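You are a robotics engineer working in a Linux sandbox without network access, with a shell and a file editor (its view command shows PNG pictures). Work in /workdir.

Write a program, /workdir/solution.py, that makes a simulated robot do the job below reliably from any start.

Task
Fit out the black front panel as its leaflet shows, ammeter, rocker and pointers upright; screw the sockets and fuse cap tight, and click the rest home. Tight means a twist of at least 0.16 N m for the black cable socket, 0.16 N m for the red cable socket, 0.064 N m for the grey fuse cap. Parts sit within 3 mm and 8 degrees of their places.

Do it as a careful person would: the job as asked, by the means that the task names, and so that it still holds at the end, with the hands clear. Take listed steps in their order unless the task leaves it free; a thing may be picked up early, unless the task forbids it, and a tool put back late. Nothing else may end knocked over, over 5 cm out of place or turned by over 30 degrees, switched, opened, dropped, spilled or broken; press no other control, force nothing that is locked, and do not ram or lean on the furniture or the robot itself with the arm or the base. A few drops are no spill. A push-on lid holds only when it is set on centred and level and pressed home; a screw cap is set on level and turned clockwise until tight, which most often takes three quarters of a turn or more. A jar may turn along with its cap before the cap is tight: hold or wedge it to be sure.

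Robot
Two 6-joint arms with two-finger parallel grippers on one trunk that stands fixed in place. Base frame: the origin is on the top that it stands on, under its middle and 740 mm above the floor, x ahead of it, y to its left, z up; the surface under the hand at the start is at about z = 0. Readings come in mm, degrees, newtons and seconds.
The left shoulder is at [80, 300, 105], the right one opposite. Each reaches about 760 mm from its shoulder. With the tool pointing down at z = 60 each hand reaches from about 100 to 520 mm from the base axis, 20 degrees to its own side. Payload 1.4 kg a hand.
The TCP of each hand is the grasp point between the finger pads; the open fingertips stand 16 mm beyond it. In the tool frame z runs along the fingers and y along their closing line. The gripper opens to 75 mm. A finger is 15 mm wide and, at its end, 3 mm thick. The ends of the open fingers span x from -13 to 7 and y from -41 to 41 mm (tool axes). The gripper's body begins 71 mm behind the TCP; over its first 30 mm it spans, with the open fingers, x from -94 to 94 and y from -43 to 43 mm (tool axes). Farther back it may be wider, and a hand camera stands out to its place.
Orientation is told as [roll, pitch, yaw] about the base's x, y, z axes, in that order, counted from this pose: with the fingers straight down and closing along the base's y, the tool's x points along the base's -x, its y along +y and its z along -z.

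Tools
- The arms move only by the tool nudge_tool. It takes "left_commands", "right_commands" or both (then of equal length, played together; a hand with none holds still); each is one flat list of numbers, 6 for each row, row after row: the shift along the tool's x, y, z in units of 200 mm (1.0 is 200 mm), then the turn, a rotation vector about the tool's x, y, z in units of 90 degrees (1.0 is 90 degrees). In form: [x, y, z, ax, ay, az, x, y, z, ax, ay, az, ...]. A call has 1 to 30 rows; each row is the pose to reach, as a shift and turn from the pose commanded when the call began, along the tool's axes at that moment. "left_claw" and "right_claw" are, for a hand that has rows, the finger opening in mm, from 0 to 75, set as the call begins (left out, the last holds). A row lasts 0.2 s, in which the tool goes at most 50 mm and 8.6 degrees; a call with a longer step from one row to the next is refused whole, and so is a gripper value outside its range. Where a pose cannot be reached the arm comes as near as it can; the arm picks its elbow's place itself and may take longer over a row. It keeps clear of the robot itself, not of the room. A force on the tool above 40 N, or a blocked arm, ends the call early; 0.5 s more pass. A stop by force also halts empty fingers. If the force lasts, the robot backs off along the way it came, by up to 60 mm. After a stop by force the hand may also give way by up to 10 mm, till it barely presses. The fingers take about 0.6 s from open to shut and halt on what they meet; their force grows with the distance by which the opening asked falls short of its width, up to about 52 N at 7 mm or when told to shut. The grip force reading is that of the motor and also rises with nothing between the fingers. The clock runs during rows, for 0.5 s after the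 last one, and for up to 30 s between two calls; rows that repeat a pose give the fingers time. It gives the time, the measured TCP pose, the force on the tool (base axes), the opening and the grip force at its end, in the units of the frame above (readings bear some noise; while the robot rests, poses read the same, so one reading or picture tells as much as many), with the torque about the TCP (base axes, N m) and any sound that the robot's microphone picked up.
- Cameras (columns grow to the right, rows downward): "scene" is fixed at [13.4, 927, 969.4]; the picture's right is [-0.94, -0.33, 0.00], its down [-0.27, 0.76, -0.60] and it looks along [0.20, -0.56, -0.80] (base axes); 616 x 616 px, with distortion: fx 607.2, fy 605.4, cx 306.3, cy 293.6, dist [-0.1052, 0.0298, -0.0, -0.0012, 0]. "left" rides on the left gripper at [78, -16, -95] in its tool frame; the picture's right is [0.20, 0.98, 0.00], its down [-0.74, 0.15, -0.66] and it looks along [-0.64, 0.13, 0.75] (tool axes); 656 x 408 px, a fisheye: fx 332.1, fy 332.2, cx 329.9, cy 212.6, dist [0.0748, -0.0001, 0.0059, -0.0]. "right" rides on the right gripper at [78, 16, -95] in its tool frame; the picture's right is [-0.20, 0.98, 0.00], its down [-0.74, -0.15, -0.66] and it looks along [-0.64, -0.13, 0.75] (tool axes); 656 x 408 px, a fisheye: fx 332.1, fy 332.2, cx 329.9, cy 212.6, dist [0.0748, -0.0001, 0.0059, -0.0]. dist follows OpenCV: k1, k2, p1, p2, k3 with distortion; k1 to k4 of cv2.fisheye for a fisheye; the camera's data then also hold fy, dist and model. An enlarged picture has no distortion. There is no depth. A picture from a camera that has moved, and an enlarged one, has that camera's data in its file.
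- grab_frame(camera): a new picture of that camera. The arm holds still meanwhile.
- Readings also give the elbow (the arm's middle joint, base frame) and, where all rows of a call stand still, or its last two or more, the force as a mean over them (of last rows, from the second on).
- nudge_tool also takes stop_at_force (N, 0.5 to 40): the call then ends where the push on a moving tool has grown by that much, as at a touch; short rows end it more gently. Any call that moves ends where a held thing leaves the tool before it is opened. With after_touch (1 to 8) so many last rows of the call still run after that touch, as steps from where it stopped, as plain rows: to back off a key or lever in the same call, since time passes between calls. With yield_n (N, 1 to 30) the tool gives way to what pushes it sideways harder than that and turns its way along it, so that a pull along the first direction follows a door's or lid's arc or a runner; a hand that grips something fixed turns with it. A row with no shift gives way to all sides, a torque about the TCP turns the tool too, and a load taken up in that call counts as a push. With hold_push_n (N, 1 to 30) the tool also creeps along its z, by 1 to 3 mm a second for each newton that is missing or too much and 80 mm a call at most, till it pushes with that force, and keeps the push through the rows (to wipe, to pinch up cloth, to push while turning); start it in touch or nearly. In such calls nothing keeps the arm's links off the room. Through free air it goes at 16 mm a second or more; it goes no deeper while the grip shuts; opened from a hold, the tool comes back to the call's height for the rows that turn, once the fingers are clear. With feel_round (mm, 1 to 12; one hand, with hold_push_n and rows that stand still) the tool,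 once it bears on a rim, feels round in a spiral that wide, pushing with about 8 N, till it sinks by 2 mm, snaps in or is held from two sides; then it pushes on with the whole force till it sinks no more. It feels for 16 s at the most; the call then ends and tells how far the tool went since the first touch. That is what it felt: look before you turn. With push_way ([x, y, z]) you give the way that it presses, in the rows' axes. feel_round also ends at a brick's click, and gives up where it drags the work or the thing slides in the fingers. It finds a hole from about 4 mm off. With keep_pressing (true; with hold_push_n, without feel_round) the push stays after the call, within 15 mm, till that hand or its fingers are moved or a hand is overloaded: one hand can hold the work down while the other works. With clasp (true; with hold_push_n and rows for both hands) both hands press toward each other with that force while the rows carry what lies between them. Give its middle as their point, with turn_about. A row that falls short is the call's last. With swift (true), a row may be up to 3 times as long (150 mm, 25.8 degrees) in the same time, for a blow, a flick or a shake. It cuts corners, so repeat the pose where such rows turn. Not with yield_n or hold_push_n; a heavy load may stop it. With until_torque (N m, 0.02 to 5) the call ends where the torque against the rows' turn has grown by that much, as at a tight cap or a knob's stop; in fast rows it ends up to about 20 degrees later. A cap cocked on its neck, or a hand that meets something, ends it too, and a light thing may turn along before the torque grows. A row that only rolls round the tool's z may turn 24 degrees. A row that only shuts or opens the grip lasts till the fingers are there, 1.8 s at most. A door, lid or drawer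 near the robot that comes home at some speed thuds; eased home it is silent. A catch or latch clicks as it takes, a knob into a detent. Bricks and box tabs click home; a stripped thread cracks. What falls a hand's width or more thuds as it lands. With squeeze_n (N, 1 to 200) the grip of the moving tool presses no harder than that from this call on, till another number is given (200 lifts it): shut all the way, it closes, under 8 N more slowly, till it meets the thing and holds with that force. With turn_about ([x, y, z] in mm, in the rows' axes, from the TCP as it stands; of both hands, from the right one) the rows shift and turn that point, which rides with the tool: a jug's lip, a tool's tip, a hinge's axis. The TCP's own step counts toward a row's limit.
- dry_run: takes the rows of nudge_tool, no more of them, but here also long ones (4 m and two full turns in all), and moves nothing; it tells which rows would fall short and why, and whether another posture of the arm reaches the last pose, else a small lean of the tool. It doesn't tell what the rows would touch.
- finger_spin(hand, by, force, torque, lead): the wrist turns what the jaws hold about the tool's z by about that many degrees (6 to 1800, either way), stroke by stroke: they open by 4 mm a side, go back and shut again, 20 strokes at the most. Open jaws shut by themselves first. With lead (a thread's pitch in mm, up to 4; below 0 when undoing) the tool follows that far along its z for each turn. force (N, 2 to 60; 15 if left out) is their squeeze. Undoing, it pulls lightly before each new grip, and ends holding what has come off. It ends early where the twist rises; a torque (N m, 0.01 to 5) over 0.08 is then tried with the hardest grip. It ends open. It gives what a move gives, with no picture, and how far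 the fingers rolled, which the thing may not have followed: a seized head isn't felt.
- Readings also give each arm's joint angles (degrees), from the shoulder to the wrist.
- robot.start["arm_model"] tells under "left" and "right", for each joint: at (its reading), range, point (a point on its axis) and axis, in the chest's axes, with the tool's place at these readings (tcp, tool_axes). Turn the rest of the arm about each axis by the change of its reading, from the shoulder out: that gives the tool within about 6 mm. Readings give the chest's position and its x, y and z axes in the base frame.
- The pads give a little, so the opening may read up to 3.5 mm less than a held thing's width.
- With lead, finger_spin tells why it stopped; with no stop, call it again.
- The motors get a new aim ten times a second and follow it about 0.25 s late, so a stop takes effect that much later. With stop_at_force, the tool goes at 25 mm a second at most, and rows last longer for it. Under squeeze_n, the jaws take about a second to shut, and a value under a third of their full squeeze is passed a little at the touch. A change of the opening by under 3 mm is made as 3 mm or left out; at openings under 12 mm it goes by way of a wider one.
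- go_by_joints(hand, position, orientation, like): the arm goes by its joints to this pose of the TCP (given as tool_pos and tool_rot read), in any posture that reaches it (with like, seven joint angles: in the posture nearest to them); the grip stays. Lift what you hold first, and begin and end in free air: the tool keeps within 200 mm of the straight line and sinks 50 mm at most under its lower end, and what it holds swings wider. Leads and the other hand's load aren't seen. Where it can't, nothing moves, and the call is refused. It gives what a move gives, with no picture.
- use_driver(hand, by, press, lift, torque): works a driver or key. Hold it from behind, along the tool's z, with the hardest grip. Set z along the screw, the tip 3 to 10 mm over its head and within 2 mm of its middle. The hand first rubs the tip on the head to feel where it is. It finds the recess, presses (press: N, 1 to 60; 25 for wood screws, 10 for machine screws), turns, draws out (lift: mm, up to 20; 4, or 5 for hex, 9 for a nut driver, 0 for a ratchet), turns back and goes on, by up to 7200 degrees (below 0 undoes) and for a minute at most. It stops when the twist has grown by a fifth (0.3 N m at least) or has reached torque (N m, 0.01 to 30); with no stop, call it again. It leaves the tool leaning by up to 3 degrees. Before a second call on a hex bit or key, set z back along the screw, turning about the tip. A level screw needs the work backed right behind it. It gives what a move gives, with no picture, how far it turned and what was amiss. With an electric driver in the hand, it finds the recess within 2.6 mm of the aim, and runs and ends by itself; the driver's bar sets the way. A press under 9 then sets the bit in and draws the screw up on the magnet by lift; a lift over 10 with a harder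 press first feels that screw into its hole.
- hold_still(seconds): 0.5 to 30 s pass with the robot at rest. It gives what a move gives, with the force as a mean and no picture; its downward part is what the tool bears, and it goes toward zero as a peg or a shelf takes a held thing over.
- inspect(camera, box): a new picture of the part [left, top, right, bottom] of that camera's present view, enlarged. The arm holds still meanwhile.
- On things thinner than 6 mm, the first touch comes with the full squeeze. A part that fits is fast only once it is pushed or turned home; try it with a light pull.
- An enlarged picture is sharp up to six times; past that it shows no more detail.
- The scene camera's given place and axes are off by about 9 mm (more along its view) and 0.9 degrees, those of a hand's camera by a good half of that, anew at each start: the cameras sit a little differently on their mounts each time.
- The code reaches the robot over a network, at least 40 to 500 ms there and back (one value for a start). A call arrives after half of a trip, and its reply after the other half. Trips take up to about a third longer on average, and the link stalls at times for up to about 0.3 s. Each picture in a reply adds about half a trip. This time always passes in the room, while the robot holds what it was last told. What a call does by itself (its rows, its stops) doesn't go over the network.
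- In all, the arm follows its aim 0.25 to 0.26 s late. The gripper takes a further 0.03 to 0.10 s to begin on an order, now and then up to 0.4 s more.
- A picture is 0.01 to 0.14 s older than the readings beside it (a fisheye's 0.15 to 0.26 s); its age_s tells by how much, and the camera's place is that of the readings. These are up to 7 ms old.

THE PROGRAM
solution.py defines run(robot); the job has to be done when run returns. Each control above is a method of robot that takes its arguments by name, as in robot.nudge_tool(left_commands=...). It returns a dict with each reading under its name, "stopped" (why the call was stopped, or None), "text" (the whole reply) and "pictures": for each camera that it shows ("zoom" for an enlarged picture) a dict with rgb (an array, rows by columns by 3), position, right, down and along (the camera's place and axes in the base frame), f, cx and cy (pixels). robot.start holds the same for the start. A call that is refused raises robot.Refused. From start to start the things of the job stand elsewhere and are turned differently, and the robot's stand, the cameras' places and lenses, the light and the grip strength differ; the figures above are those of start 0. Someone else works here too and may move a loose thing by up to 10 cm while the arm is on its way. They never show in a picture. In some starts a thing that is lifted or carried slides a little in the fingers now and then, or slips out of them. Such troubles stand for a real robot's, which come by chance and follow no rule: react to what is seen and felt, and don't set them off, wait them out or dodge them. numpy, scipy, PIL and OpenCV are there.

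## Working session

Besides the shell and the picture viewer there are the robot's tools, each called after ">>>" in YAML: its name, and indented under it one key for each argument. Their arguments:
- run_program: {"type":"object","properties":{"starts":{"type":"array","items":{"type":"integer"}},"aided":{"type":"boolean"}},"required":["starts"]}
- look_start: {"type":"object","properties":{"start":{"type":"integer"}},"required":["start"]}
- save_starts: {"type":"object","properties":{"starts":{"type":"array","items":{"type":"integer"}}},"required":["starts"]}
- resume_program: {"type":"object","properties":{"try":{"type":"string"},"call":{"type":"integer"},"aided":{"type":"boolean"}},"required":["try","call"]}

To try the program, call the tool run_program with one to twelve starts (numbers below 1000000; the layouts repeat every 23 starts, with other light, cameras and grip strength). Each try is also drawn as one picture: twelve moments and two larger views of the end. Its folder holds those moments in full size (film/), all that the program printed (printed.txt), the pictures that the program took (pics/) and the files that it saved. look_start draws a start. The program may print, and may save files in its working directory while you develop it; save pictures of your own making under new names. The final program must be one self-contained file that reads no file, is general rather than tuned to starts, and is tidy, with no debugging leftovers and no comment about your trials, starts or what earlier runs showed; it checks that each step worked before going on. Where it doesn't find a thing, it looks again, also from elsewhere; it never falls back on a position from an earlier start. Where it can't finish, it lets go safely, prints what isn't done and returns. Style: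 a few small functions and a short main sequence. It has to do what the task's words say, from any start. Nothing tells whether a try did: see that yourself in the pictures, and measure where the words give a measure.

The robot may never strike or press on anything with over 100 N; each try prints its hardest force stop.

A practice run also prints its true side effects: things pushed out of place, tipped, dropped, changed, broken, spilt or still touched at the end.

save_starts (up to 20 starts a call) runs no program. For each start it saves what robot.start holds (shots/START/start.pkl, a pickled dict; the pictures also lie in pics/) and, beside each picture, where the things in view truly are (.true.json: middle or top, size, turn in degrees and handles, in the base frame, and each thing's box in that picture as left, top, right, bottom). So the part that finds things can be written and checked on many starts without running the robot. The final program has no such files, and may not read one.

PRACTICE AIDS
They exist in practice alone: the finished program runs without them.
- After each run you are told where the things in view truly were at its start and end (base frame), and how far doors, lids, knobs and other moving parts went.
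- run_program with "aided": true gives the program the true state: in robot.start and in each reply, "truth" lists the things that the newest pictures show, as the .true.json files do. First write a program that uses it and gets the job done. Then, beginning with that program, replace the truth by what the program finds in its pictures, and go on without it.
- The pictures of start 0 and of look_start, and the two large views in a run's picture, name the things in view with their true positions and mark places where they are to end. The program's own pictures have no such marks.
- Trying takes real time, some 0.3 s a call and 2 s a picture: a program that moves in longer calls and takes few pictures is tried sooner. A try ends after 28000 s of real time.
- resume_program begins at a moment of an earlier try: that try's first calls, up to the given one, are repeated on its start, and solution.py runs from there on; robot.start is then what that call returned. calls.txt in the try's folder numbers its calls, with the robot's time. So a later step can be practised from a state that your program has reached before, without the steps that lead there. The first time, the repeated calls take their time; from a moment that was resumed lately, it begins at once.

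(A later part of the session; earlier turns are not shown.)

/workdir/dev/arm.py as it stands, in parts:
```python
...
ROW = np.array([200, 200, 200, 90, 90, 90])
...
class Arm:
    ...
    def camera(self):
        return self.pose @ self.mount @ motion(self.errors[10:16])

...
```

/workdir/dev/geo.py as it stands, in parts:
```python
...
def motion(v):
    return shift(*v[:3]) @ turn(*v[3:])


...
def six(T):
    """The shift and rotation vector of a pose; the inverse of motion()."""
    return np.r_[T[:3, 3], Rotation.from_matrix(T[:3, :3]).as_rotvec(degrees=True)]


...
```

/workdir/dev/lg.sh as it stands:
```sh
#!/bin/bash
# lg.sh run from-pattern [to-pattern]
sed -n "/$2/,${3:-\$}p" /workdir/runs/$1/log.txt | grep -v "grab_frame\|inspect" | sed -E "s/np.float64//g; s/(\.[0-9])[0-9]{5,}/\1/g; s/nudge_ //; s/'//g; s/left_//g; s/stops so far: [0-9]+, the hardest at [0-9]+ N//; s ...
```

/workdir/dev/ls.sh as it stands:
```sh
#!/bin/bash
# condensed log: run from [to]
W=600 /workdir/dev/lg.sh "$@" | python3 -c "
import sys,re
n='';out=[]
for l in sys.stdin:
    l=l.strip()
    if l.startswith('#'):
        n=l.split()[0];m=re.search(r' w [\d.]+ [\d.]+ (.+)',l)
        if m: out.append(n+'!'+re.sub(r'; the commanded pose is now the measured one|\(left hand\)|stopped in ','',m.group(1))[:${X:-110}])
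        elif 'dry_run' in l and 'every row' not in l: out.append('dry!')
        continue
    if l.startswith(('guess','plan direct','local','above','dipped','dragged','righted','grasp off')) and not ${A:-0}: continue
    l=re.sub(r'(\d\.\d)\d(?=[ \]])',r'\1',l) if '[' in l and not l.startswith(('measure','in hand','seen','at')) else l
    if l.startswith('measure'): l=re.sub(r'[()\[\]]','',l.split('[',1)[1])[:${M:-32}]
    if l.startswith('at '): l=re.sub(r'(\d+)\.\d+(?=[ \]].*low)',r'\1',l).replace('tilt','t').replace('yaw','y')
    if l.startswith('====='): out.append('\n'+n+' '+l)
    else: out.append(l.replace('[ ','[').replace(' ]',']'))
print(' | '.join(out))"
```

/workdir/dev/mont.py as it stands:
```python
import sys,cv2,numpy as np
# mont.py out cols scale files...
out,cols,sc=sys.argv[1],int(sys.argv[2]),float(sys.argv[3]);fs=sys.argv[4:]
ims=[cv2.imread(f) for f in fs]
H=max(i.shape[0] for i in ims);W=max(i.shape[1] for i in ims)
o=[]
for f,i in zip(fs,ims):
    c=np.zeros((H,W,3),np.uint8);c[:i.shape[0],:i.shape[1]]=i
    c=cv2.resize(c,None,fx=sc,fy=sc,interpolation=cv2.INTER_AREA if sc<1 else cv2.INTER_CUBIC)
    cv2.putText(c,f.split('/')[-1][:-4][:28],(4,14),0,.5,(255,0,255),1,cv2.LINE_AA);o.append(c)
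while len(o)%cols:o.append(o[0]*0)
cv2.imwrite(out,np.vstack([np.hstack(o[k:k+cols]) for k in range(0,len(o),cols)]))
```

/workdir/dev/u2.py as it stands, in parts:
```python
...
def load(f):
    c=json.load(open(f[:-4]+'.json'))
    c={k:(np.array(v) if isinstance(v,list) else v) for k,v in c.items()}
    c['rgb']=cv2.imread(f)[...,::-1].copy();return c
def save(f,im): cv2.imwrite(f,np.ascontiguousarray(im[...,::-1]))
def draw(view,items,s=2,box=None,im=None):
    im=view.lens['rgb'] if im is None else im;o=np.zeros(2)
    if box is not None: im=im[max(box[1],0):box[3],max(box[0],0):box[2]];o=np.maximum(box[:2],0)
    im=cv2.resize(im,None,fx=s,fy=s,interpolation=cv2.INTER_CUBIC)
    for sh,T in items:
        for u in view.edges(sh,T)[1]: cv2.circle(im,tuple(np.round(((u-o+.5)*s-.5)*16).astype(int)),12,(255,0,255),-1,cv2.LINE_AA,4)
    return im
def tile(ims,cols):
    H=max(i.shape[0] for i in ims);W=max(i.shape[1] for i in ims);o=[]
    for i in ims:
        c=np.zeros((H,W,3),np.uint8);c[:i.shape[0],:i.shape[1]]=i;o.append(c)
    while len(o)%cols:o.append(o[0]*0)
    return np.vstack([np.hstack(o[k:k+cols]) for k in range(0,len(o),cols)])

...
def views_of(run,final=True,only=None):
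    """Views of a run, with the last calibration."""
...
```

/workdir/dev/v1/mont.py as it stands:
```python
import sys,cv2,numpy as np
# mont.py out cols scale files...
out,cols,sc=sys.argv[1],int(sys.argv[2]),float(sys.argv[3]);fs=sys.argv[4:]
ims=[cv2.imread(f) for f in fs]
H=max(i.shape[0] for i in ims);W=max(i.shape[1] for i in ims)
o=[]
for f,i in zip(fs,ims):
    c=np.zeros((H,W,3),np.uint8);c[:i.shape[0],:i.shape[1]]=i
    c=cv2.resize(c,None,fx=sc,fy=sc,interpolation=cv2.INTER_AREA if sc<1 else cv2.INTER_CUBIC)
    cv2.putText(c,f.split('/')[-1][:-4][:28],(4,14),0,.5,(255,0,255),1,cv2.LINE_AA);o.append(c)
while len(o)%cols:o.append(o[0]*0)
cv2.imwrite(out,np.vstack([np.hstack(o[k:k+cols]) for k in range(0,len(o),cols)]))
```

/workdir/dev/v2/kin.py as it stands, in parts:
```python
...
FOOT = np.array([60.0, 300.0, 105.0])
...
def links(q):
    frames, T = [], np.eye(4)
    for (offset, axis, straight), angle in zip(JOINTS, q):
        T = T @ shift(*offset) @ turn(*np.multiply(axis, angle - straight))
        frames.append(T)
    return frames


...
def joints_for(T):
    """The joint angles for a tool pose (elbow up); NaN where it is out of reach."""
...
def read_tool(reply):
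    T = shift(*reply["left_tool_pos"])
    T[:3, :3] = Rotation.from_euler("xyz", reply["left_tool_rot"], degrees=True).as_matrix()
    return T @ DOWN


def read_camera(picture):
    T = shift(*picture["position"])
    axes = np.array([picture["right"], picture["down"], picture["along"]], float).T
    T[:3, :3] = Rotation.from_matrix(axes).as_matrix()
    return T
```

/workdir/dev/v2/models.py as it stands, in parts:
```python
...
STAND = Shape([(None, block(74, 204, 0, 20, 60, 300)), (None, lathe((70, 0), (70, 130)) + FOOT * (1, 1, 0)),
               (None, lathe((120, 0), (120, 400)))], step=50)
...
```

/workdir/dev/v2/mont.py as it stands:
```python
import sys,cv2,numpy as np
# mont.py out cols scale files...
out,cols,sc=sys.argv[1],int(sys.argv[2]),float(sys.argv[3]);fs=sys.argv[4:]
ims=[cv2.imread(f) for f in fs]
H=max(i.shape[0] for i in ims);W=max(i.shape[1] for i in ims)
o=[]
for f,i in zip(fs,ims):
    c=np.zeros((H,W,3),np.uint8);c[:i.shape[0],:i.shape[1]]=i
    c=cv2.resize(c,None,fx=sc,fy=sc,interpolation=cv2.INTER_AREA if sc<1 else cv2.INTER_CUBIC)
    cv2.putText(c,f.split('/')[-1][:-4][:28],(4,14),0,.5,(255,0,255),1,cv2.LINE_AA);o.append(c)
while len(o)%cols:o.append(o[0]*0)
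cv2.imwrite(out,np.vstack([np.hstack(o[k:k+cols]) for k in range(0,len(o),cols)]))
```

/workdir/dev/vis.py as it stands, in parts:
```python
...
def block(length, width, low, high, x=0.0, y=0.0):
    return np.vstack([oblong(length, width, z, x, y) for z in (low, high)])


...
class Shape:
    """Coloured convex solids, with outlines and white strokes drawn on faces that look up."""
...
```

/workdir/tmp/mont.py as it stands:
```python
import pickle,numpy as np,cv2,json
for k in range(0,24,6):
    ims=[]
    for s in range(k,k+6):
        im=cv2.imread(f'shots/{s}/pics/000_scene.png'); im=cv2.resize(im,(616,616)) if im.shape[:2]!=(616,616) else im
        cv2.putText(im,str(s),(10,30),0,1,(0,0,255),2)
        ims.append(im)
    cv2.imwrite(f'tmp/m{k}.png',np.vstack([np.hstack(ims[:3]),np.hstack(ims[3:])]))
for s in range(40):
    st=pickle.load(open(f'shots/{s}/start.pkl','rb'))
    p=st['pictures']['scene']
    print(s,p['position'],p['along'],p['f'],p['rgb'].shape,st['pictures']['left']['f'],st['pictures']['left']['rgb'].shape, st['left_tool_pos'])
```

View /workdir/tmp/m.png

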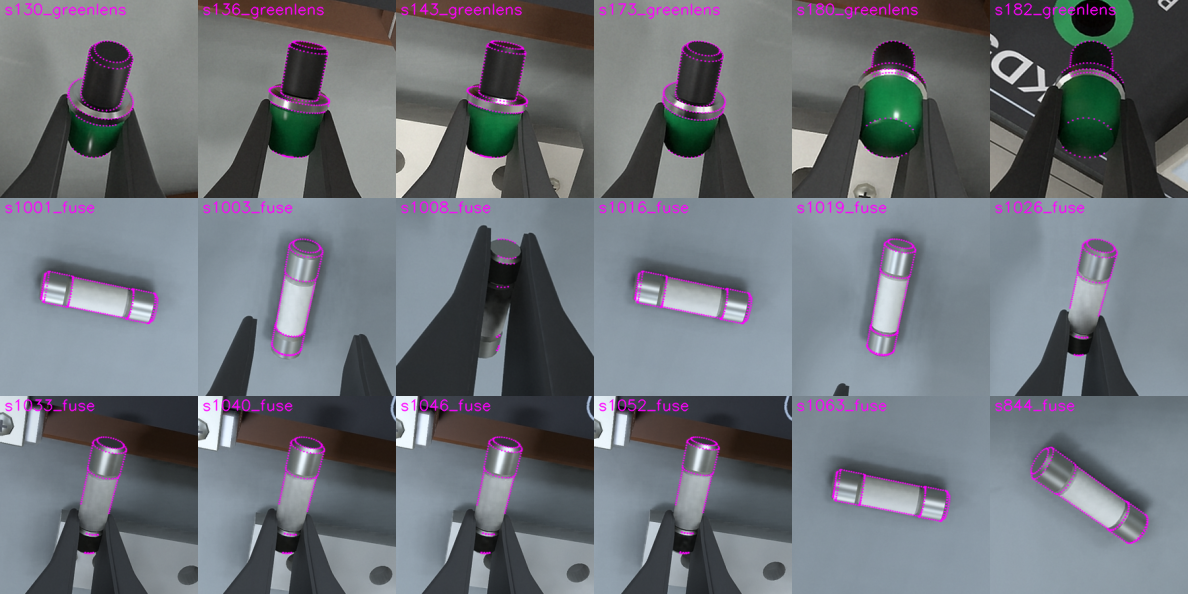

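```bash
cd /workdir; A=1 dev/ls.sh 023_start4 "===== green" "/===== yellow/" | cut -c1-1300;  A=1 dev/ls.sh 023_start4 "===== fuse$" "/===== fuse cap/" | cut -c1-1100;  A=1 dev/ls.sh 023_start4 "===== fuse cap" | cut -c1-2600
```

```text
 ===== green lens | green lens 0.52 fuse cap 0.11 fu | at [198 -271 -42] low 0.07 t -0.1 y -49.09 0.65 | plan 31.3 12.7 lean -29.4 tilt -19.8 pad [-0. 0. 14.9] open 37.9 detour | shows 1.0 | confirm [-5.5 5.4 -0.1] [-1.0 0.0 -0.0] 0.4 0.33 | grasp off [1.2 4.3 -0.1 -1.0 0.2 0.0] | MISHAP the green lens is not in the hand | fuse 0.04 fuse cap 0.03 green le | leaflet [144. 24. -50. 0. 0. -3.] | guess red knob 0.6 [235.6 495.7 10.6] 1.0 65.0 | guess blue knob 0.6 [240.5 193.8 10.6] 1.0 114.0 | guess black socket 0.5 [454.5 611.5 16.3] 1.0 0.0 | guess yellow lens 0.4 [429.1 75.5 7.8] -0.0 -135.0 | guess red socket 0.4 [257.7 117.1 16.3] 1.0 0.0 | guess fuse cap 0.3 [200.8 360.4 9.7] 1.0 0.0 | guess fuse 0.1 [467.8 465.7 19.] 1.0 0.0 | leaflet [147. 24. -50. 0. 0. -3.] | guess blue knob 0.6 [239.6 195.8 10.6] 1.0 107.0 | guess red knob 0.6 [235.8 495.9 10.6] 1.0 66.0 | guess black socket 0.5 [453.8 611.5 16.3] 1.0 0.0 | guess yellow lens 0.4 [428.2 74.0 7.8] -0.0 -150.0 | guess red socket 0.4 [255.3 115.5 16.3] 1.0 0.0 | guess fuse cap 0.3 [200.7 360.3 9.7] 1.0 0.0 | guess fuse 0.1 [483.8 461.7 19.] 1.0 0.0 | leaflet [147. 24. -50. 0. 0. -3.] | guess red knob 0.6 [236.5 495.2 10.6] 1.0 70.0 | guess blue knob 0.5 [240.2 195.4 10.6] 1.0 109.0 | guess black socket 0.5 [453.0 610.0 16.3] 
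#478 ===== yellow lens

 ===== fuse | fuse 0.2 fuse cap 0.04 | leaflet [147. 24. -50. 0. 0. -3.] | guess blue knob 0.6 [240.6 193.8 10.6] 1.0 115.0 | guess red knob 0.6 [236.5 495.3 10.6] 1.0 72.0 | guess fuse 0.3 [500.9 86.1 5.] 0.0 -60.0 | guess fuse cap 0.3 [200.2 358.9 9.7] 1.0 0.0 | fuse 0.34 fuse cap 0.06 | at [121 -261 -44] low 0.42 t 0.01 y -54.31 0.6 | plan 28.8 13.4 lean 100.0 tilt 10.8 pad [0. -0. 31.] open 28.3 direct | shows 1.0 | confirm [0.6 2.7 -0.1] [-0.2 0.5 0.0] 0.3 0.58 | grasp off [-0.2 0.3 -0.2 0.0 -0.2 0.0] | in hand [-1.6 -0.28 -1.11 -0.77 1.96 -0.02] 0.67 lean 101.96 pad [0.24 -0.15 32.35] | folded [-5.4 -8.3 65.5] -13.91 | in hand [-31.39 -0.27 38.86 0.14 101.37 1.14] 0.67 lean 101.37 pad [0.15 -0.28 32.29] | folded [-10.9 -6.5 69.4] -14.34 | in hand [-32.1 -0.34 35.16 0.04 94.97 0.87] 0.68 lean 94.98 pad [0.05 -0.25 32.38] | folded [29.7 -4.2 53.4] -4.49 | in hand [-31.96 -0.26 28.91 0.03 84.67 0.84] 0.71 lean 84.68 pad [-0.49 -0.25 32.2] | folded [28.9 -1.2 57.6] -4.73 | in hand [-32.01 -0.25 25.1 0.15 78.18 0.69] 0.6 lean 78.19 pad [-0.49 -0.17 32.31] | down off [0.8 -2.0 -0.8 -
#1064 ===== fuse cap

 ===== fuse cap | fuse cap 0.37 red knob 0.06 | at [-177 15 -40] low 0.18 t 1.0 y -6.43 0.47 | plan 3.6 2.3 lean 0.0 tilt 0.0 pad [-0. -0. 12.] open 35.5 direct | shows 1.0 | confirm [-0.3 -0.2 -0.2] [0.4 0.4 -2.8] 0.4 0.44 | grasp off [-0.1 0.4 0.5 -0.2 0.3 -0.0] | in hand [0.54 2.13 0.61 5.6 -1.2 0.06] 0.58 lean -5.72 pad [-0.28 -0.95 10.97] | in hand [-0.05 -0.02 0.11 0.38 -0.25 -0.15] 0.6 lean -6.15 pad [-0.18 -0.86 10.87] | local [0.7 -0.1 -0.2] [0.0 -0.1 -0.0] 0.92 | above 0 [-2.2 -0.0 8.1 -0.1 -6.0 -0.1] | dipped 0 [0.6 0.0 -3.0 0.0 -6.1 -0.2] | wiggled 0 [10.4 4.0 -11.7 1.8 -0.5 0.0] | sunk 0 [7.3 3.9 -13.3 1.2 -1.4 0.1] | eased 0 [6.4 2.7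 -12.4 0.7 -1.2 0.2] | arc 29 | seen [0.37 -0.24 -0.06 -0.37 -0.56 0.11] 0.18 | MISHAP the fuse cap is not fast | leaflet [147. 24. -50. 0. 0. -3.] | guess red knob 0.6 [235.5 495.5 10.6] 1.0 67.0 | guess blue knob 0.6 [240.8 193.8 10.6] 1.0 116.0 | leaflet [147. 24. -50. 0. 0. -3.] | guess blue knob 0.6 [240.0 193.8 10.6] 1.0 107.0 | guess red knob 0.6 [235.8 495.7 10.6] 1.0 69.0 | leaflet [147. 24. -50. 0. 0. -3.] | guess red knob 0.6 [235.5 495.6 10.6] 1.0 65.0 | guess blue knob 0.5 [239.5 195.0 10.6] 1.0 114.0 | guess fuse cap 0.1 [300.8 675.7 10.8] 0.0 0.0 | fuse cap 0.11 | MISHAP the fuse cap is not to be found | leaflet [147. 24. -50. 0. 0. -3.] | guess red knob 0.6 [235.5 495.5 10.6] 1.0 68.0 | guess blue knob 0.6 [240.8 193.7 10.6] 1.0 114.0 | leaflet [147. 24. -50. 0. 0. -3.] | guess blue knob 0.6 [241.1 193.5 10.6] 1.0 117.0 | guess red knob 0.6 [236.9 495.5 10.6] 1.0 69.0 | leaflet [147. 24. -50. 0. 0. -3.] | guess red knob 0.6 [235.6 495.7 10.6] 1.0 66.0 | guess blue knob 0.5 [238.9 195.6 10.6] 1.0 113.0 | guess fuse cap 0.1 [303.9 676.6 10.8] 0.0 0.0 | fuse cap 0.11 | guess fuse cap 0.1 [155.8 406.7 10.8] 0.0 90.0 | fuse cap 0.0 red knob 0.0 | MISHAP the fuse cap is not to be found | leaflet [147. 24. -50. 0. 0. -3.] | guess red knob 0.6 [235.5 495.6 10.6] 1.0 67.0 | guess blue knob 0.6 [241.1 195.0 10.6] 1.0 117.0 | leaflet [147. 24. -50. 0. 0. -3.] | guess blue knob 0.6 [240.6 194.7 10.6] 1.0 118.0 | guess red knob 0.6 [235.7 495.9 10.6] 1.0 67.0 | leaflet [147. 24. -50. 0. 0. -3.] | guess red knob 0.6 [235.5 495.5 10.6] 1.0 67.0 | guess blue knob 0.5 [240.2 194.4 10.6] 1.0 111.0 | MISHAP the fuse cap is not to be found | leaflet [147. 24. -50. 0. 0. -3.] | guess red knob 0.6 [235.4 495.6 10.6] 1.0 66.0 | guess blue knob 0.5 [240.6 193.8 10.6] 1.0 119.0 |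 leaflet [147. 24. -50. 0. 0. -2.] | guess blue knob 0.6 [241.0 193.3 10.6] 1.0 113.0 | guess red knob 0.6 [235.8 495.7 10.6] 1.0 67.0 | guess f
#1452 ===== red knob | red knob 0.62 | at [-144 150 -38] low 0.97 t 1.0 y 75.77 0.52 | plan 3.9 2.5 lean 0.0 tilt -0.0 pad [0. -0. 11.] open 44.5 direct | shows 1.0 | confirm [1.3 -0.3 0.3] [-0.3 -0.1 -6.3] 0.6 0.53 | grasp off [0.1 0.4 -1.3 -0.2 -0.0 0.1] | in hand [0.02 -0.3 1.88 -0.61 -0.2 4.99] 0.54 lean -0.64 pad [-0.04 0.34 10.43] | in hand [-0.32 -0.06 0.68 -0.99 0.04 -2.28] 0.48 lean -1.5 pad [0.26 0.25 9.76] | local [1.5 -0.3 0.6] [0.1 -0.1 -0.1] 0.74 | above 0 [-1.7 -1.4 9.3 -0.0 -8.9 0.1] | dipped 0 [1. 0.0 3.0 0.1 -9.7 0.3] | wiggled 0 [6.0 -0.3 2.3 -0.8 -0.6 -0.1] | sunk 0 [4.7 0.0 2.1 -0.6 -1.2 -0.1] | eased 0 [4.0 0.6 2.6 -0.3 -1.1 -0.] | MISHAP the red knob did not go in | in hand [-0.08 -0.45 -0.36 -0.72 0.64 -6.05] 0.48 lean -1.81 pad [0.16 0.6 10.13] | local [0.5 0.6 -0.3] [0.1 -0.1 0.0] 0.77 | above 120 [0.4 -0.4 8.5 7.5 4.4 0.3] | dipped 120 [1.6 0.4 3.1 8.3 4.1 -0.0] | wiggled 120 [0.5 1.6 2.9 0.1 -0.3 -0.6] | sunk 120 [1.2 -0.0 2.7 0.2 -0.2 -0.4] | eased 120 [1.0 0.1 3.1 0.5 -0.1 -0.2] | MISHAP the red knob did not go in | in hand [0.33 0.55 -1.07 2.86 1.26 -1.09] 0.54 lean 1.27 pad [-0.42 0.6 11.18] | local [0.5 0.3 -0.0] [0.1 -0.1 -0.0] 0.8 | above 270 [0.0 0.8 8.5 -9.1 -0.1 -0.2] | dipped 270 [-0.3 1.7 0.3 -9.1 -0.0 0.0] | wiggled 270 [-0.3 -1.8 -10.3 -0.2 0.8 -0.2] | sunk 270 [-0.2 -0.3 -10.8 -0.0 0.1 -0.1] | eased 270 [0.0 0.1 -10.0 -0.0 0.1 -0.2] | touch [-1.2 -0.2 0.0 0.3 -0.2 -0.0] | #1501!heard: snap | pressed 20 [-2.7 0.7 3. -0.3 -0.4 -0.0] | DONE red knob 2 | seen [-0.41 -0.61 1.17 0.15 -0.28 4.72] 0.48 | 
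#1504 ===== blue knob | blue knob 0.61 | at [-137 -151 -39] low 0.13 t 1.0 y 115.68 0.57 | plan 3.7 2.4 lean 0.0 tilt 0.4 pad [0. -0. 11.] open 37.6 direct | shows 1.0 | confirm [-0.4 -0.9 -0.0] [-0.7 -0.0 -0.6] 0.4 0.61 | grasp off [-0.1 -0.1 -0.3 -0.3 -0.0 0.3] | in hand [0.04 0.05 1.45 -0.71 -1.04 -4.8] 0.65 lean 1.15 pad [0.05 -0.03 9.94] | in hand [0.21 -0.11 0.31 0.04 -0.33 -0.59] 0.65 lean 1.31 pad [-0.11 0.08 9.63] | local [0.1 1.2 -0.1] [0.0 -0.1 0.2] 0.82 | above 0 [-0.9 0.5 9.6 -0.1 -9.1 0.0] | dipped 0 [1.1 -0.3 2.0 0.2 -10.0 0.0] | wiggled 0 [4.5 0.5 1.5 0.1 -0.2 0.0] | sunk 0 [3.8 0.6 1.2 0.2 -1.2 -0.1] | eased 0 [3.0 -0.0 1.7 0.1 -1.0 0.1] | MISHAP the blue knob did not go in | in hand [-0.01 -0.04 0.08 -0.03 0.12 -0.14] 0.63 lean 1.26 pad [-0.12 0.12 9.55] | local [0.1 0.7 -0.2] [-0.0 -0.1 0.1] 0.81 | above 150 [1.1 -1.0 9.5 4.2 7.8 0.0] | dipped 150 [2.5 0.0 1.4 4.2 7.6 0.1] | wiggled 150 [-1.5 0.5 -7.4 -0.1 0.3 -0.6] | sunk 150 [0.4 -0.0 -10.4 -0.1 0.2 -0.3] | eased 150 [0.5 -0.6 -10.2 -0.1 0.2 -0.2] | touch [-0.9 0.6 0.0 -0.4 0.2 -0.2] | #1546!heard: snap | pressed 20 [-2.1 -0.2 2.6 0.0 -0.3 -0.0] | DONE blue knob 1 | seen [0.29 0.48 0.06 -0.18 0.66 5.48] 0.52
```

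```bash
cd /workdir; A=1 dev/ls.sh 023_start13 "===== green" "/===== yellow/" | sed 's/.*\(plan 9[^|]*| shows[^|]*|[^|]*|[^|]*| in hand[^|]*lean 87\)/\1/' | tail -2 | head -1 | grep -o "lean 87.*" | cut -c1-1500;  A=1 dev/ls.sh 023_start13 "===== black" "/===== red socket/" | grep -o "above.*" | cut -c1-2200; A=1 dev/ls.sh 023_start13 "===== fuse cap" "/===== red knob/" | grep -o "above.*" | cut -c1-2200; A=1 dev/ls.sh 023_start0 "===== fuse cap" "/===== red knob/" | grep -o "in hand.*" | cut -c1-2000
```

```text
lean 87.45 pad [-3.78 -0.59 24.32] | folded [11.4 -5.1 52.5] -9.29 | in hand [-5.21 2.49 -5.16 0.36 11.53 0.51] 0.55 lean 11.54 pad [-4.52 -2.88 29.19] | in hand [-0.12 0.08 0.06 0.12 0.15 -0.05] 0.54 lean 11.7 pad [-4.48 -2.9 29.11] | local [0.4 0.4 0.7] [-0.0 -0.2 0.1] 0.78 | above 0 [0.0 -0.6 8.4 0. -12.2 -0.0] | dipped 0 [3.4 1.4 -0.2 0.0 -12.3 -0.1] | wiggled 0 [-14.2 -1.2 -7.7 -1.3 3.9 0.1] | sunk 0 [-13.1 -1.9 -8.2 -0.8 2.6 -0.4] | eased 0 [-12.4 -0.9 -7.2 -0.7 2.2 -0.0] | touch [0.8 -0.1 4.6 -0.2 0.0 0.3] | pressed 20 [-4.0 -7.4 20.7 2.4 -1.4 0.3] | pressed 27 [-3.7 -7.8 21.8 2.5 -1.5 0.2] | pressed 34 [-3.7 -9.0 24.6 3.1 -1.5 0.2] | seen [0.7 -0.37 2.3 -0.32 0.28 0.11] 0.11 | MISHAP the green lens is not fast | leaflet [138. 18. -50. 0. 0. 2.] | guess blue knob 0.6 [245.5 192.9 10.6] 1.0 -39.0 | guess black socket 0.5 [238.1 583.1 16.3] 1.0 0.0 | guess red knob 0.5 [313.7 535.9 10.6] 1.0 165.0 | guess red socket 0.4 [150.8 218.9 16.3] 1.0 0.0 | guess fuse cap 0.4 [368.7 552.4 9.7] 1.0 0.0 | guess fuse 0.3 [383.5 125.1 19.] 1.0 0.0 | guess yellow lens 0.3 [199.8 467.7 7.8] -0.0 -120.0 | leaflet [138. 18. -50. 0. 0. 2.] | guess blue knob 0.6 [245.5 191.2 10.6] 1.0 -40.0 | guess black socket 0.5 [238.2 584.0 16.3] 1.0 0.0 | guess red socket 0.5 [150.8 219.3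 16.3] 1.0 0.0 | guess red knob 0.5 [312.8 535.8 10.6] 1.0 162.0 | guess fuse cap 0.4 [369.1 552.7 9.7] 1.0 0.0 | guess yellow lens 0.3 [200.5 468.7 7.8] -0.0 -120.0 | guess fuse 0.3 [382.9 124.0 19.] 1.0 0.0 | leafle
above 0 [1.4 -0.0 9.4 0.2 -8.9 0.1] | dipped 0 [2.6 -0.0 -2.6 -0.1 -9.2 -0.0] | wiggled 0 [1.6 1.2 -11.2 0.4 0. -1.2] | sunk 0 [2.3 0.8 -11.9 0.2 -0.3 -0.1] | eased 0 [1.8 0.8 -11.4 0.2 -0.4 0.0] | arc 29 | stroke 28 False [1.4 -0.6 2.8 0.1 -0.3 -0.2] | stroke 28 False [0.3 -0.6 -0.0 0.3 -0.3 -0.5] | stroke 28 False [-0.6 -0.5 1.5 0.3 0.1 -0.7] | stroke 28 False [-1.5 -0.8 2.3 -0.4 -0.7 -2.7] | stroke 28 False [-3.0 -0.6 2.1 0. -1.1 -2.9] | stroke 28 False [6.9 -1.4 2.0 0.3 1.4 -2.6] | stroke 28 False [19.9 -1.9 1.1 1.1 4.5 -2.2] | seen [0.31 -0.66 -0.25 0.19 0.01 0.08] 0.34 | MISHAP the black socket is not fast | arc 29 | stroke 28 False [11.5 -2.2 1.7 0.7 2.5 -4.0] | stroke 28 False [20.0 -2.4 1.3 0.9 4.9 -2.8] | #1173!row 6 : the torque grew by the amount asked | stroke 3 True [-0.8 -0.1 1.3 0.1 -0.2 0.3] | snug 9.0 3.91 0.58 | DONE black socket 1 | 
above 0 [-0.3 -0.1 8.7 0.1 -5.5 -0.5] | dipped 0 [-1.1 -0.3 -4.6 0.2 -6.2 -0.0] | wiggled 0 [-1.3 0.2 -12.6 0.2 0.8 -0.2] | sunk 0 [-2.2 1.2 -13.4 0.4 0.3 -0.0] | eased 0 [-1.9 1.1 -13.0 0.4 0.2 -0.0] | arc 29 | #1552!row 5 : the torque grew by the amount asked | stroke 3 True [0.0 -0.0 0.3 -0.3 -0.1 2.5] | stroke 28 False [-0.5 -0.5 2.2 0.2 -0.5 -0.8] | stroke 28 False [-1.5 -0.3 2. 0.3 -0.3 -0.7] | stroke 28 False [1.1 -1.1 2.8 0.3 -0.8 -1.7] | stroke 28 False [-1.9 -0.7 2.9 -0.2 -0.2 -1.6] | stroke 28 False [-0.9 0.1 2.4 0.2 -0.4 -1.5] | stroke 28 False [-1.4 -0.7 3.3 0.0 -0.6 -2.0] | seen [0.23 0.57 -0.53 0.17 0.06 -0.13] 0.33 | MISHAP the fuse cap is not fast | arc 29 | #1623!row 13 : the torque grew by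 the amount asked | stroke 10 True [-0.8 0.1 2.9 -0.4 -0.0 -2.8] | snug 7.5 3.79 0.36 | DONE fuse cap 1 | 
in hand [0.11 1.75 1.61 4.51 -1. -0.02] 0.57 lean -4.61 pad [0.06 -0.96 11.67] | in hand [-0.09 0.22 0.01 1.49 0.01 0.13] 0.55 lean -6.05 pad [0.14 -0.88 11.69] | local [0.7 0. -0.3] [-0. -0.1 -0.1] 0.87 | above 0 [-0.6 0.3 8.3 -0.1 -5.6 0.2] | dipped 0 [-0.8 -1.7 0.0 -0.5 -6.8 0.1] | wiggled 0 [1.5 0.2 -0.8 -0.0 -0.3 -0.1] | sunk 0 [-0.9 -0.5 -0.7 -0.3 -0.7 0.] | eased 0 [-1.2 -0.2 0.1 -0.4 -0.6 0.0] | MISHAP the fuse cap did not go in | in hand [-0.03 -0.13 0.23 0.16 -0. -0.02] 0.54 lean -6.2 pad [0.17 -0.71 11.47] | local [-0.1 1.1 -0.4] [0.0 -0.0 0.0] 0.86 | above 150 [1.5 -0.7 8.7 3.1 5.1 -0.] | dipped 150 [0.6 -1.3 -1.3 3.1 4.9 -0.0] | wiggled 150 [-3.3 3.7 -9.6 0.8 -0.1 -0.3] | sunk 150 [-1.6 3.0 -11.4 0.8 -0.0 -0.4] | eased 150 [-0.2 1.1 -11.1 0.3 -0.1 0.1] | arc 29 | #1131!row 27 : the torque grew by the amount asked | stroke 24 True [-2.5 -1.0 2.2 0.7 -0.4 2.6] | stroke 28 False [-2.3 -0.5 1.8 0.2 -0.6 -0.2] | stroke 28 False [-2.3 -0.2 2.5 -0.1 -0.8 -1.6] | stroke 28 False [-1.9 -0.6 3.6 0.4 -0.4 -1.9] | stroke 28 False [-1.2 -0.6 3.4 0.6 -0.8 -1.9] | #1179!row 29 : the held thing left the tool | MISHAP stopped in row 29 (left hand): the held thing left the tool; the commanded pose is now the measured one | arc 29 | stroke 28 False [-1.8 -0.3 3.9 0.4 -0.7 -1.7] | #1195!row 24 : the held thing left the tool | MISHAP stopped in row 24 (left hand): the held thing left the tool; the commanded pose is now the measured one | arc 29 | #1203!row 26 : the torque grew by the amount asked | stroke 23 True [0.8 -0.8 3.7 0.6 0.3 3.5] | snug 4.5 1.2 0.35 | DONE fuse cap 3 | 
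```

```bash
cd /workdir; python3 dev/mont.py tmp/m.png 5 0.8 $(ls runs/023_start16/s*_blueknob.png runs/023_start16/s*_redknob.png | sort) runs/023_start4/s1[0-2]?_greenlens.png; cat > tmp/tr.py <<'E'
import pickle,sys,numpy as np
def series(run,name):
    for n,nm,k,r in pickle.load(open(f'/workdir/runs/{run}/calls.pkl','rb')):
        t=r.get('truth')
        if not t: continue
        if isinstance(t,dict): t=[x for v in t.values() for x in (v['things'] if isinstance(v,dict) else v)]
        for x in t:
            if x['name']==name: yield n,x;break
if __name__=='__main__':
    last=None;o=[]
    for n,x in series(sys.argv[1],sys.argv[2]):
        s=(*[int(c) for c in x['centre']],int(x['yaw']),x['tilt'])
        if s!=last and n>=int((sys.argv+[0])[3]): o.append(f'#{n}{s}'.replace(', ',' '))
        last=s
    print(' '.join(o[:int((sys.argv+[0,40])[4]) if len(sys.argv)>4 else 40]))
E
for r in 0 4 13 16; do python3 tmp/tr.py 023_start$r "blue pointer knob" | tail -c 330; done; python3 tmp/tr.py 023_start4 "green lamp lens";  python3 tmp/tr.py 023_start4 "panel fuse" 0 6
```

```text
#1(426 283 11 -34 0) #1249(426 282 12 -34 0) #1250(426 282 55 -34 0) #1252(324 446 92 -99 2) #1255(320 447 82 -96 10) #1256(320 446 84 -95 11) #1257(321 446 76 -95 11) #1258(323 446 68 -96 1) #1259(323 446 64 -96 2) #1260(323 446 65 -96 2) #1262(323 446 64 -95 0) #1267(323 446 63 -95 0)
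348 77 -84 1) #1526(376 347 77 -84 1) #1527(373 347 84 -84 2) #1528(373 346 109 -84 2) #1529(373 346 92 -85 2) #1532(374 345 81 -85 11) #1533(376 345 84 -85 11) #1534(377 346 76 -85 11) #1535(373 346 67 -85 2) #1536(373 346 64 -85 2) #1537(373 346 65 -84 2) #1539(373 346 64 -85 0) #1545(373 346 64 -84 0) #1546(373 346 63 -84 0)
#1(262 193 11 -135 0) #1676(263 193 11 -135 0) #1677(261 194 57 -135 0) #1679(376 394 88 -88 2) #1682(369 395 82 -86 10) #1683(370 395 83 -85 10) #1684(370 395 83 -85 11) #1685(371 396 73 -85 11) #1686(373 396 66 -85 2) #1687(373 396 64 -85 2) #1688(373 396 65 -85 2) #1690(373 396 64 -85 0) #1695(373 396 63 -85 0)
8 0) #648(203 281 11 158 0) #649(200 282 53 158 1) #651(324 444 95 -97 0) #652(321 445 91 -97 1) #653(321 445 90 -97 1) #655(320 447 81 -97 11) #656(319 447 84 -97 11) #657(320 447 75 -97 12) #658(323 446 67 -97 1) #659(323 446 64 -98 2) #660(323 446 65 -97 2) #661(323 446 65 -97 3) #662(323 446 64 -97 0) #667(323 446 63 -98 0)
#1(572 80 8 132 95) #133(570 80 8 -153 95) #136(570 80 8 -141 92) #137(577 77 13 -51 45) #138(578 78 14 -40 38) #139(677 124 8 -151 95) #140(672 121 8 -150 95)
#1(508 76 19 142 0) #133(496 92 5 -143 90) #852(493 91 6 -133 88) #853(501 88 52 -123 91) #854(498 89 48 -126 90) #855(316 223 41 -125 115)[ WARN:0@0.024] global loadsave.cpp:275 findDecoder imread_('runs/023_start4/s1[0-2]?_greenlens.png'): can't open/read file: check file path/integrity
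Traceback (most recent call last):
  File "/workdir/dev/mont.py", line 5, in <module>
    H=max(i.shape[0] for i in ims);W=max(i.shape[1] for i in ims)
  File "/workdir/dev/mont.py", line 5, in <genexpr>
    H=max(i.shape[0] for i in ims);W=max(i.shape[1] for i in ims)
          ^^^^^^^
AttributeError: 'NoneType' object has no attribute 'shape'
```

View /workdir/tmp/m.png

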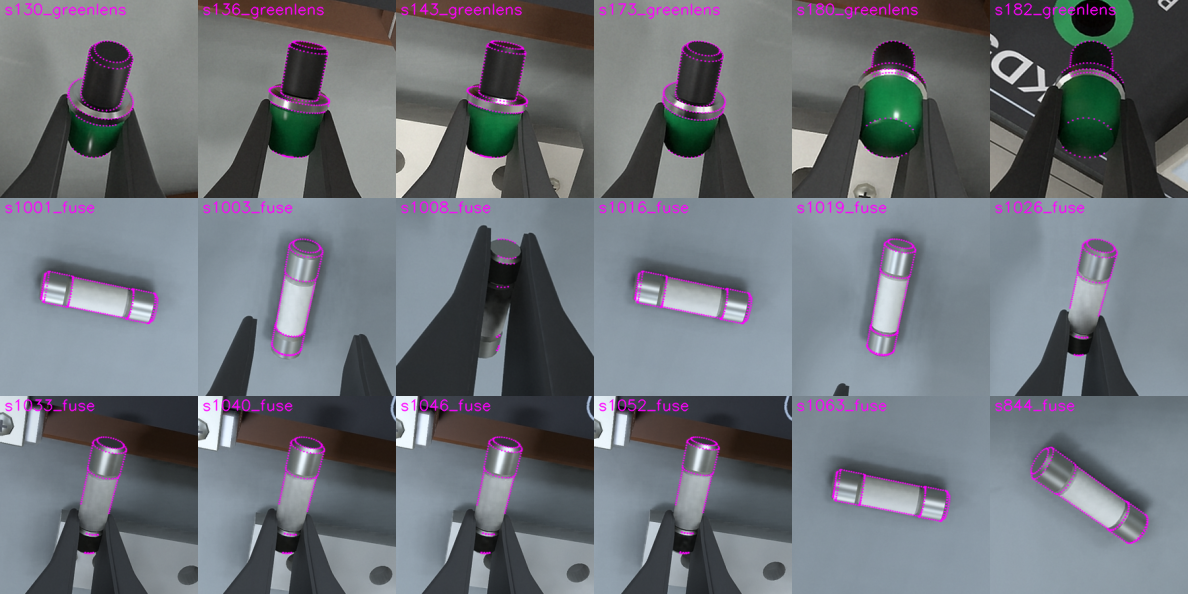

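```bash
cd /workdir; python3 dev/mont.py tmp/m.png 6 0.66 $(ls runs/023_start16/s*_blueknob.png runs/023_start16/s*_redknob.png | sort) runs/023_start4/s1[3-4]?_greenlens.png; dev/lg.sh 023_start4 "^.\{8\}#129 " "/#141 /" | cut -c1-200; python3 - <<'E'
exec(open('/workdir/dev/u2.py').read())
C=pickle.load(open('/workdir/runs/023_start4/calls.pkl','rb'))
for i in range(128,136):
    n,nm,k,r=C[i]
    if nm!='nudge_tool': continue
    j=i-1
    while C[j][1]!='nudge_tool': j-=1
    T=read_tool(C[j][3]);print(n,[ (T@motion(x*ROW))[:3,3].round().astype(int).tolist() for x in np.reshape(k['left_commands'],(-1,6))][::2], r['left_tool_rot'],r['left_joint angles'])
E
```

```text
#129 9 {claw: 75} t 272.0 [517.5 97.0 108.2] F [-3.5 1.3 -2.9] Tz -0.02 w 74.9 0.1 
measure green lens [(green lens 0.52) (fuse cap 0.11) (fuse 0.06)]
at [ 198.94 -271.42 -42.06] low 0.07 tilt -0.1 yaw -49.09 0.65
plan 31.31 12.73 lean -29.49 tilt -19.82 pad [-0. 0. 14.95] open 37.9 detour
#131 27 {claw: (37.9)} t 280.4 [566.7 69.7 67.7] F [-0.7 0.1 0.5] Tz 0.0 w 37.0 0.0 
shows 1.0
confirm [-5.59 5.49 -0.11] [-1.01 0.01 -0.09] 0.45 0.33
#133 3 t 282.1 [559.1 75.5 30.9] F [-7.7 4.4 -0.5] Tz -0.04 w 37.0 0.1 
#134 2 t 283.2 [562.6 76.9 38.1] F [0.1 0.3 -0.9] Tz -0.01 w 37.0 0.2 
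#135 2 t 284.2 [562.6 76.5 40.5] F [0.8 -0.8 -0.7] Tz 0.0 w 37.0 0.1 
#136 2 t 285.2 [566.0 81.0 27.9] F [1.3 -1.4 0.4] Tz 0.07 w 37.0 0.1 
#137 2 t 286.3 [572.3 77.5 22.2] F [6.2 -6.0 1.3] Tz 0.06 w 37.0 0.1 
#138 2 t 287.3 [571.2 77.7 20.0] F [-5.4 4.1 0.6] Tz 0.05 w 36.8 0.0 
grasp off [ 1.26 4.38 -0.15 -1.07 0.21 0.03]
#139 3 {claw: 0.0 squeeze_n: 40} t 289.3 [566.5 80.7 18.5] F [0.4 -1.5 0.5] Tz 0.02 w 0.0 44.3 
#140 3 t 290.6 [554.4 80.9 54.5] F [-1.9 2.1 -0.2] Tz 0.0 w 0.0 44.3 
MISHAP the green lens is not in the hand
#141 4 t 292.0 [558.5 79.1 84.2] F [1.8 -1.7 0.6] Tz 0.0 w 0.0 44.1 
129 [[381, 285, 141], [433, 227, 138], [471, 155, 137], [503, 106, 123], [522, 97, 108]] [1.8, -19.2, -26.6] [24.5, 49.9, 0.0, 36.7, 74.2, 91.1, -2.0]
131 [[499, 105, 123], [479, 117, 137], [476, 122, 135], [474, 126, 135], [474, 129, 135], [474, 131, 135], [474, 132, 136], [474, 131, 137], [475, 128, 139], [475, 125, 139], [474, 120, 140], [473, 114, 140], [535, 85, 88], [565, 71, 63]] [3.3, 20.9, -138.9] [34.2, 63.6, 0.0, 26.9, 80.6, 109.3, -106.8]
133 [[564, 73, 54], [561, 76, 40]] [2.0, 20.5, -139.2] [34.1, 58.8, 0.0, 44.4, 69.3, 109.2, -106.7]
134 [[561, 76, 40]] [2.9, 20.8, -138.5] [33.9, 58.7, 0.0, 43.0, 69.9, 109.3, -106.5]
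135 [[561, 76, 40]] [3.1, 20.8, -138.4] [33.9, 58.4, 0.0, 43.1, 69.8, 109.3, -106.6]
136 [[567, 80, 19]] [3.6, 20.7, -138.0] [33.2, 57.9, 0.0, 46.9, 66.0, 109.0, -107.0]
```

View /workdir/tmp/m.png

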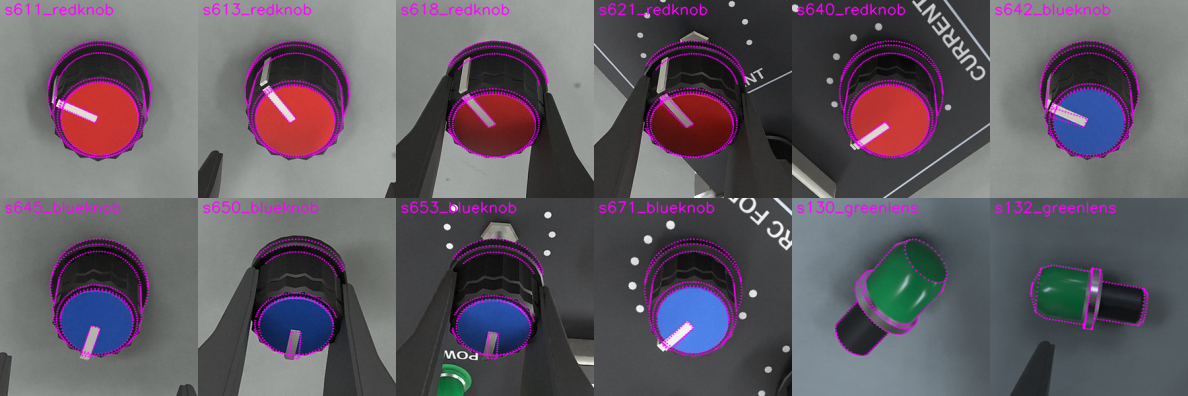

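```bash
cd /workdir; python3 - <<'E'
exec(open('/workdir/dev/u2.py').read())
for run in ('023_start4','023_start16','023_start0'):
  C=pickle.load(open(f'/workdir/runs/{run}/calls.pkl','rb'))
  recs=pickle.load(open(f'/workdir/runs/{run}/recs.pkl','rb'))
  if run[-1]=='4': print(C[131][1],C[131][3].keys(), C[131][3]['text'][:400]); print(recs[20]['lens'].keys())
  M=None;D=[]
  for r in recs:
    c=read_camera(r['lens']);m=inv(r['read'])@c
    if M is None: M=m
    d=six(inv(M)@m);D.append([norm(d[:3]),norm(d[3:])])
    if norm(d[:3])>2.5 or (r['n']==132 and run[-1]=='4'): print(r['n'],d,end=';')
  print(run,np.percentile(D,[50,80,95,100],axis=0).T)
E
```

```text
inspect dict_keys(['stopped', 'text', '2.56 times; it has an f, cx and cy of its own', 'truth']) 2.56 times; it has an f, cx and cy of its own
dict_keys(['position', 'right', 'down', 'along', 'f', 'cx', 'cy', 'fy', 'dist', 'model', 'age_s'])
132 [ 0.09  1.32 -2.   -0.08  0.49  0.21];023_start4 [[0.46 0.74 1.04 2.39]
 [0.08 0.12 0.15 0.54]]
023_start16 [[0.62 0.85 1.18 1.62]
 [0.07 0.1  0.16 0.31]]
023_start0 [[0.56 0.9  1.16 2.2 ]
 [0.06 0.09 0.12 0.27]]
```

```bash
cd /workdir; cat > tmp/d1.py <<'E'
exec(open('/workdir/dev/u2.py').read())
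run='023_start0';ims=[]
recs=pickle.load(open(f'/workdir/runs/{run}/recs.pkl','rb'))
ns=[r['n'] for r in recs if 16<r['n']<36]
for v in views_of(run,only=[104,164]+ns):
    q=joints_for(v.pose)
    if v.n<100 and norm(v.camera[:2,3]-FOOT[:2])>130: continue
    print(v.n,v.camera[:3,3],q);v.screens=[]
    S=Shape([(None,block(100,80,-45,40,10))],step=1)
    ims.append(cv2.resize(draw(v,[(S,links(q)[0]),(STAND,np.eye(4))],1),None,fx=.6,fy=.6,interpolation=cv2.INTER_AREA))
save('tmp/m.png',tile(ims,3))
E
python3 tmp/d1.py
```

```text
18 [ 84.9  231.9  242.97] [ 53.74 -18.16 112.    81.89  90.22   4.23]
32 [117.64 365.72 245.08] [-61.28 -14.73 109.04  81.31  90.5    3.84]
34 [ 57.71 273.36 218.67] [  7.89 -39.54 124.06  82.13  91.51   7.91]
104 [ 93.56 239.31 180.17] [  2.24 -23.77 132.41  81.7  105.1   33.96]
164 [ 89.1  238.6  178.79] [  2.7  -25.04 133.18  82.1  105.49  34.71]
```

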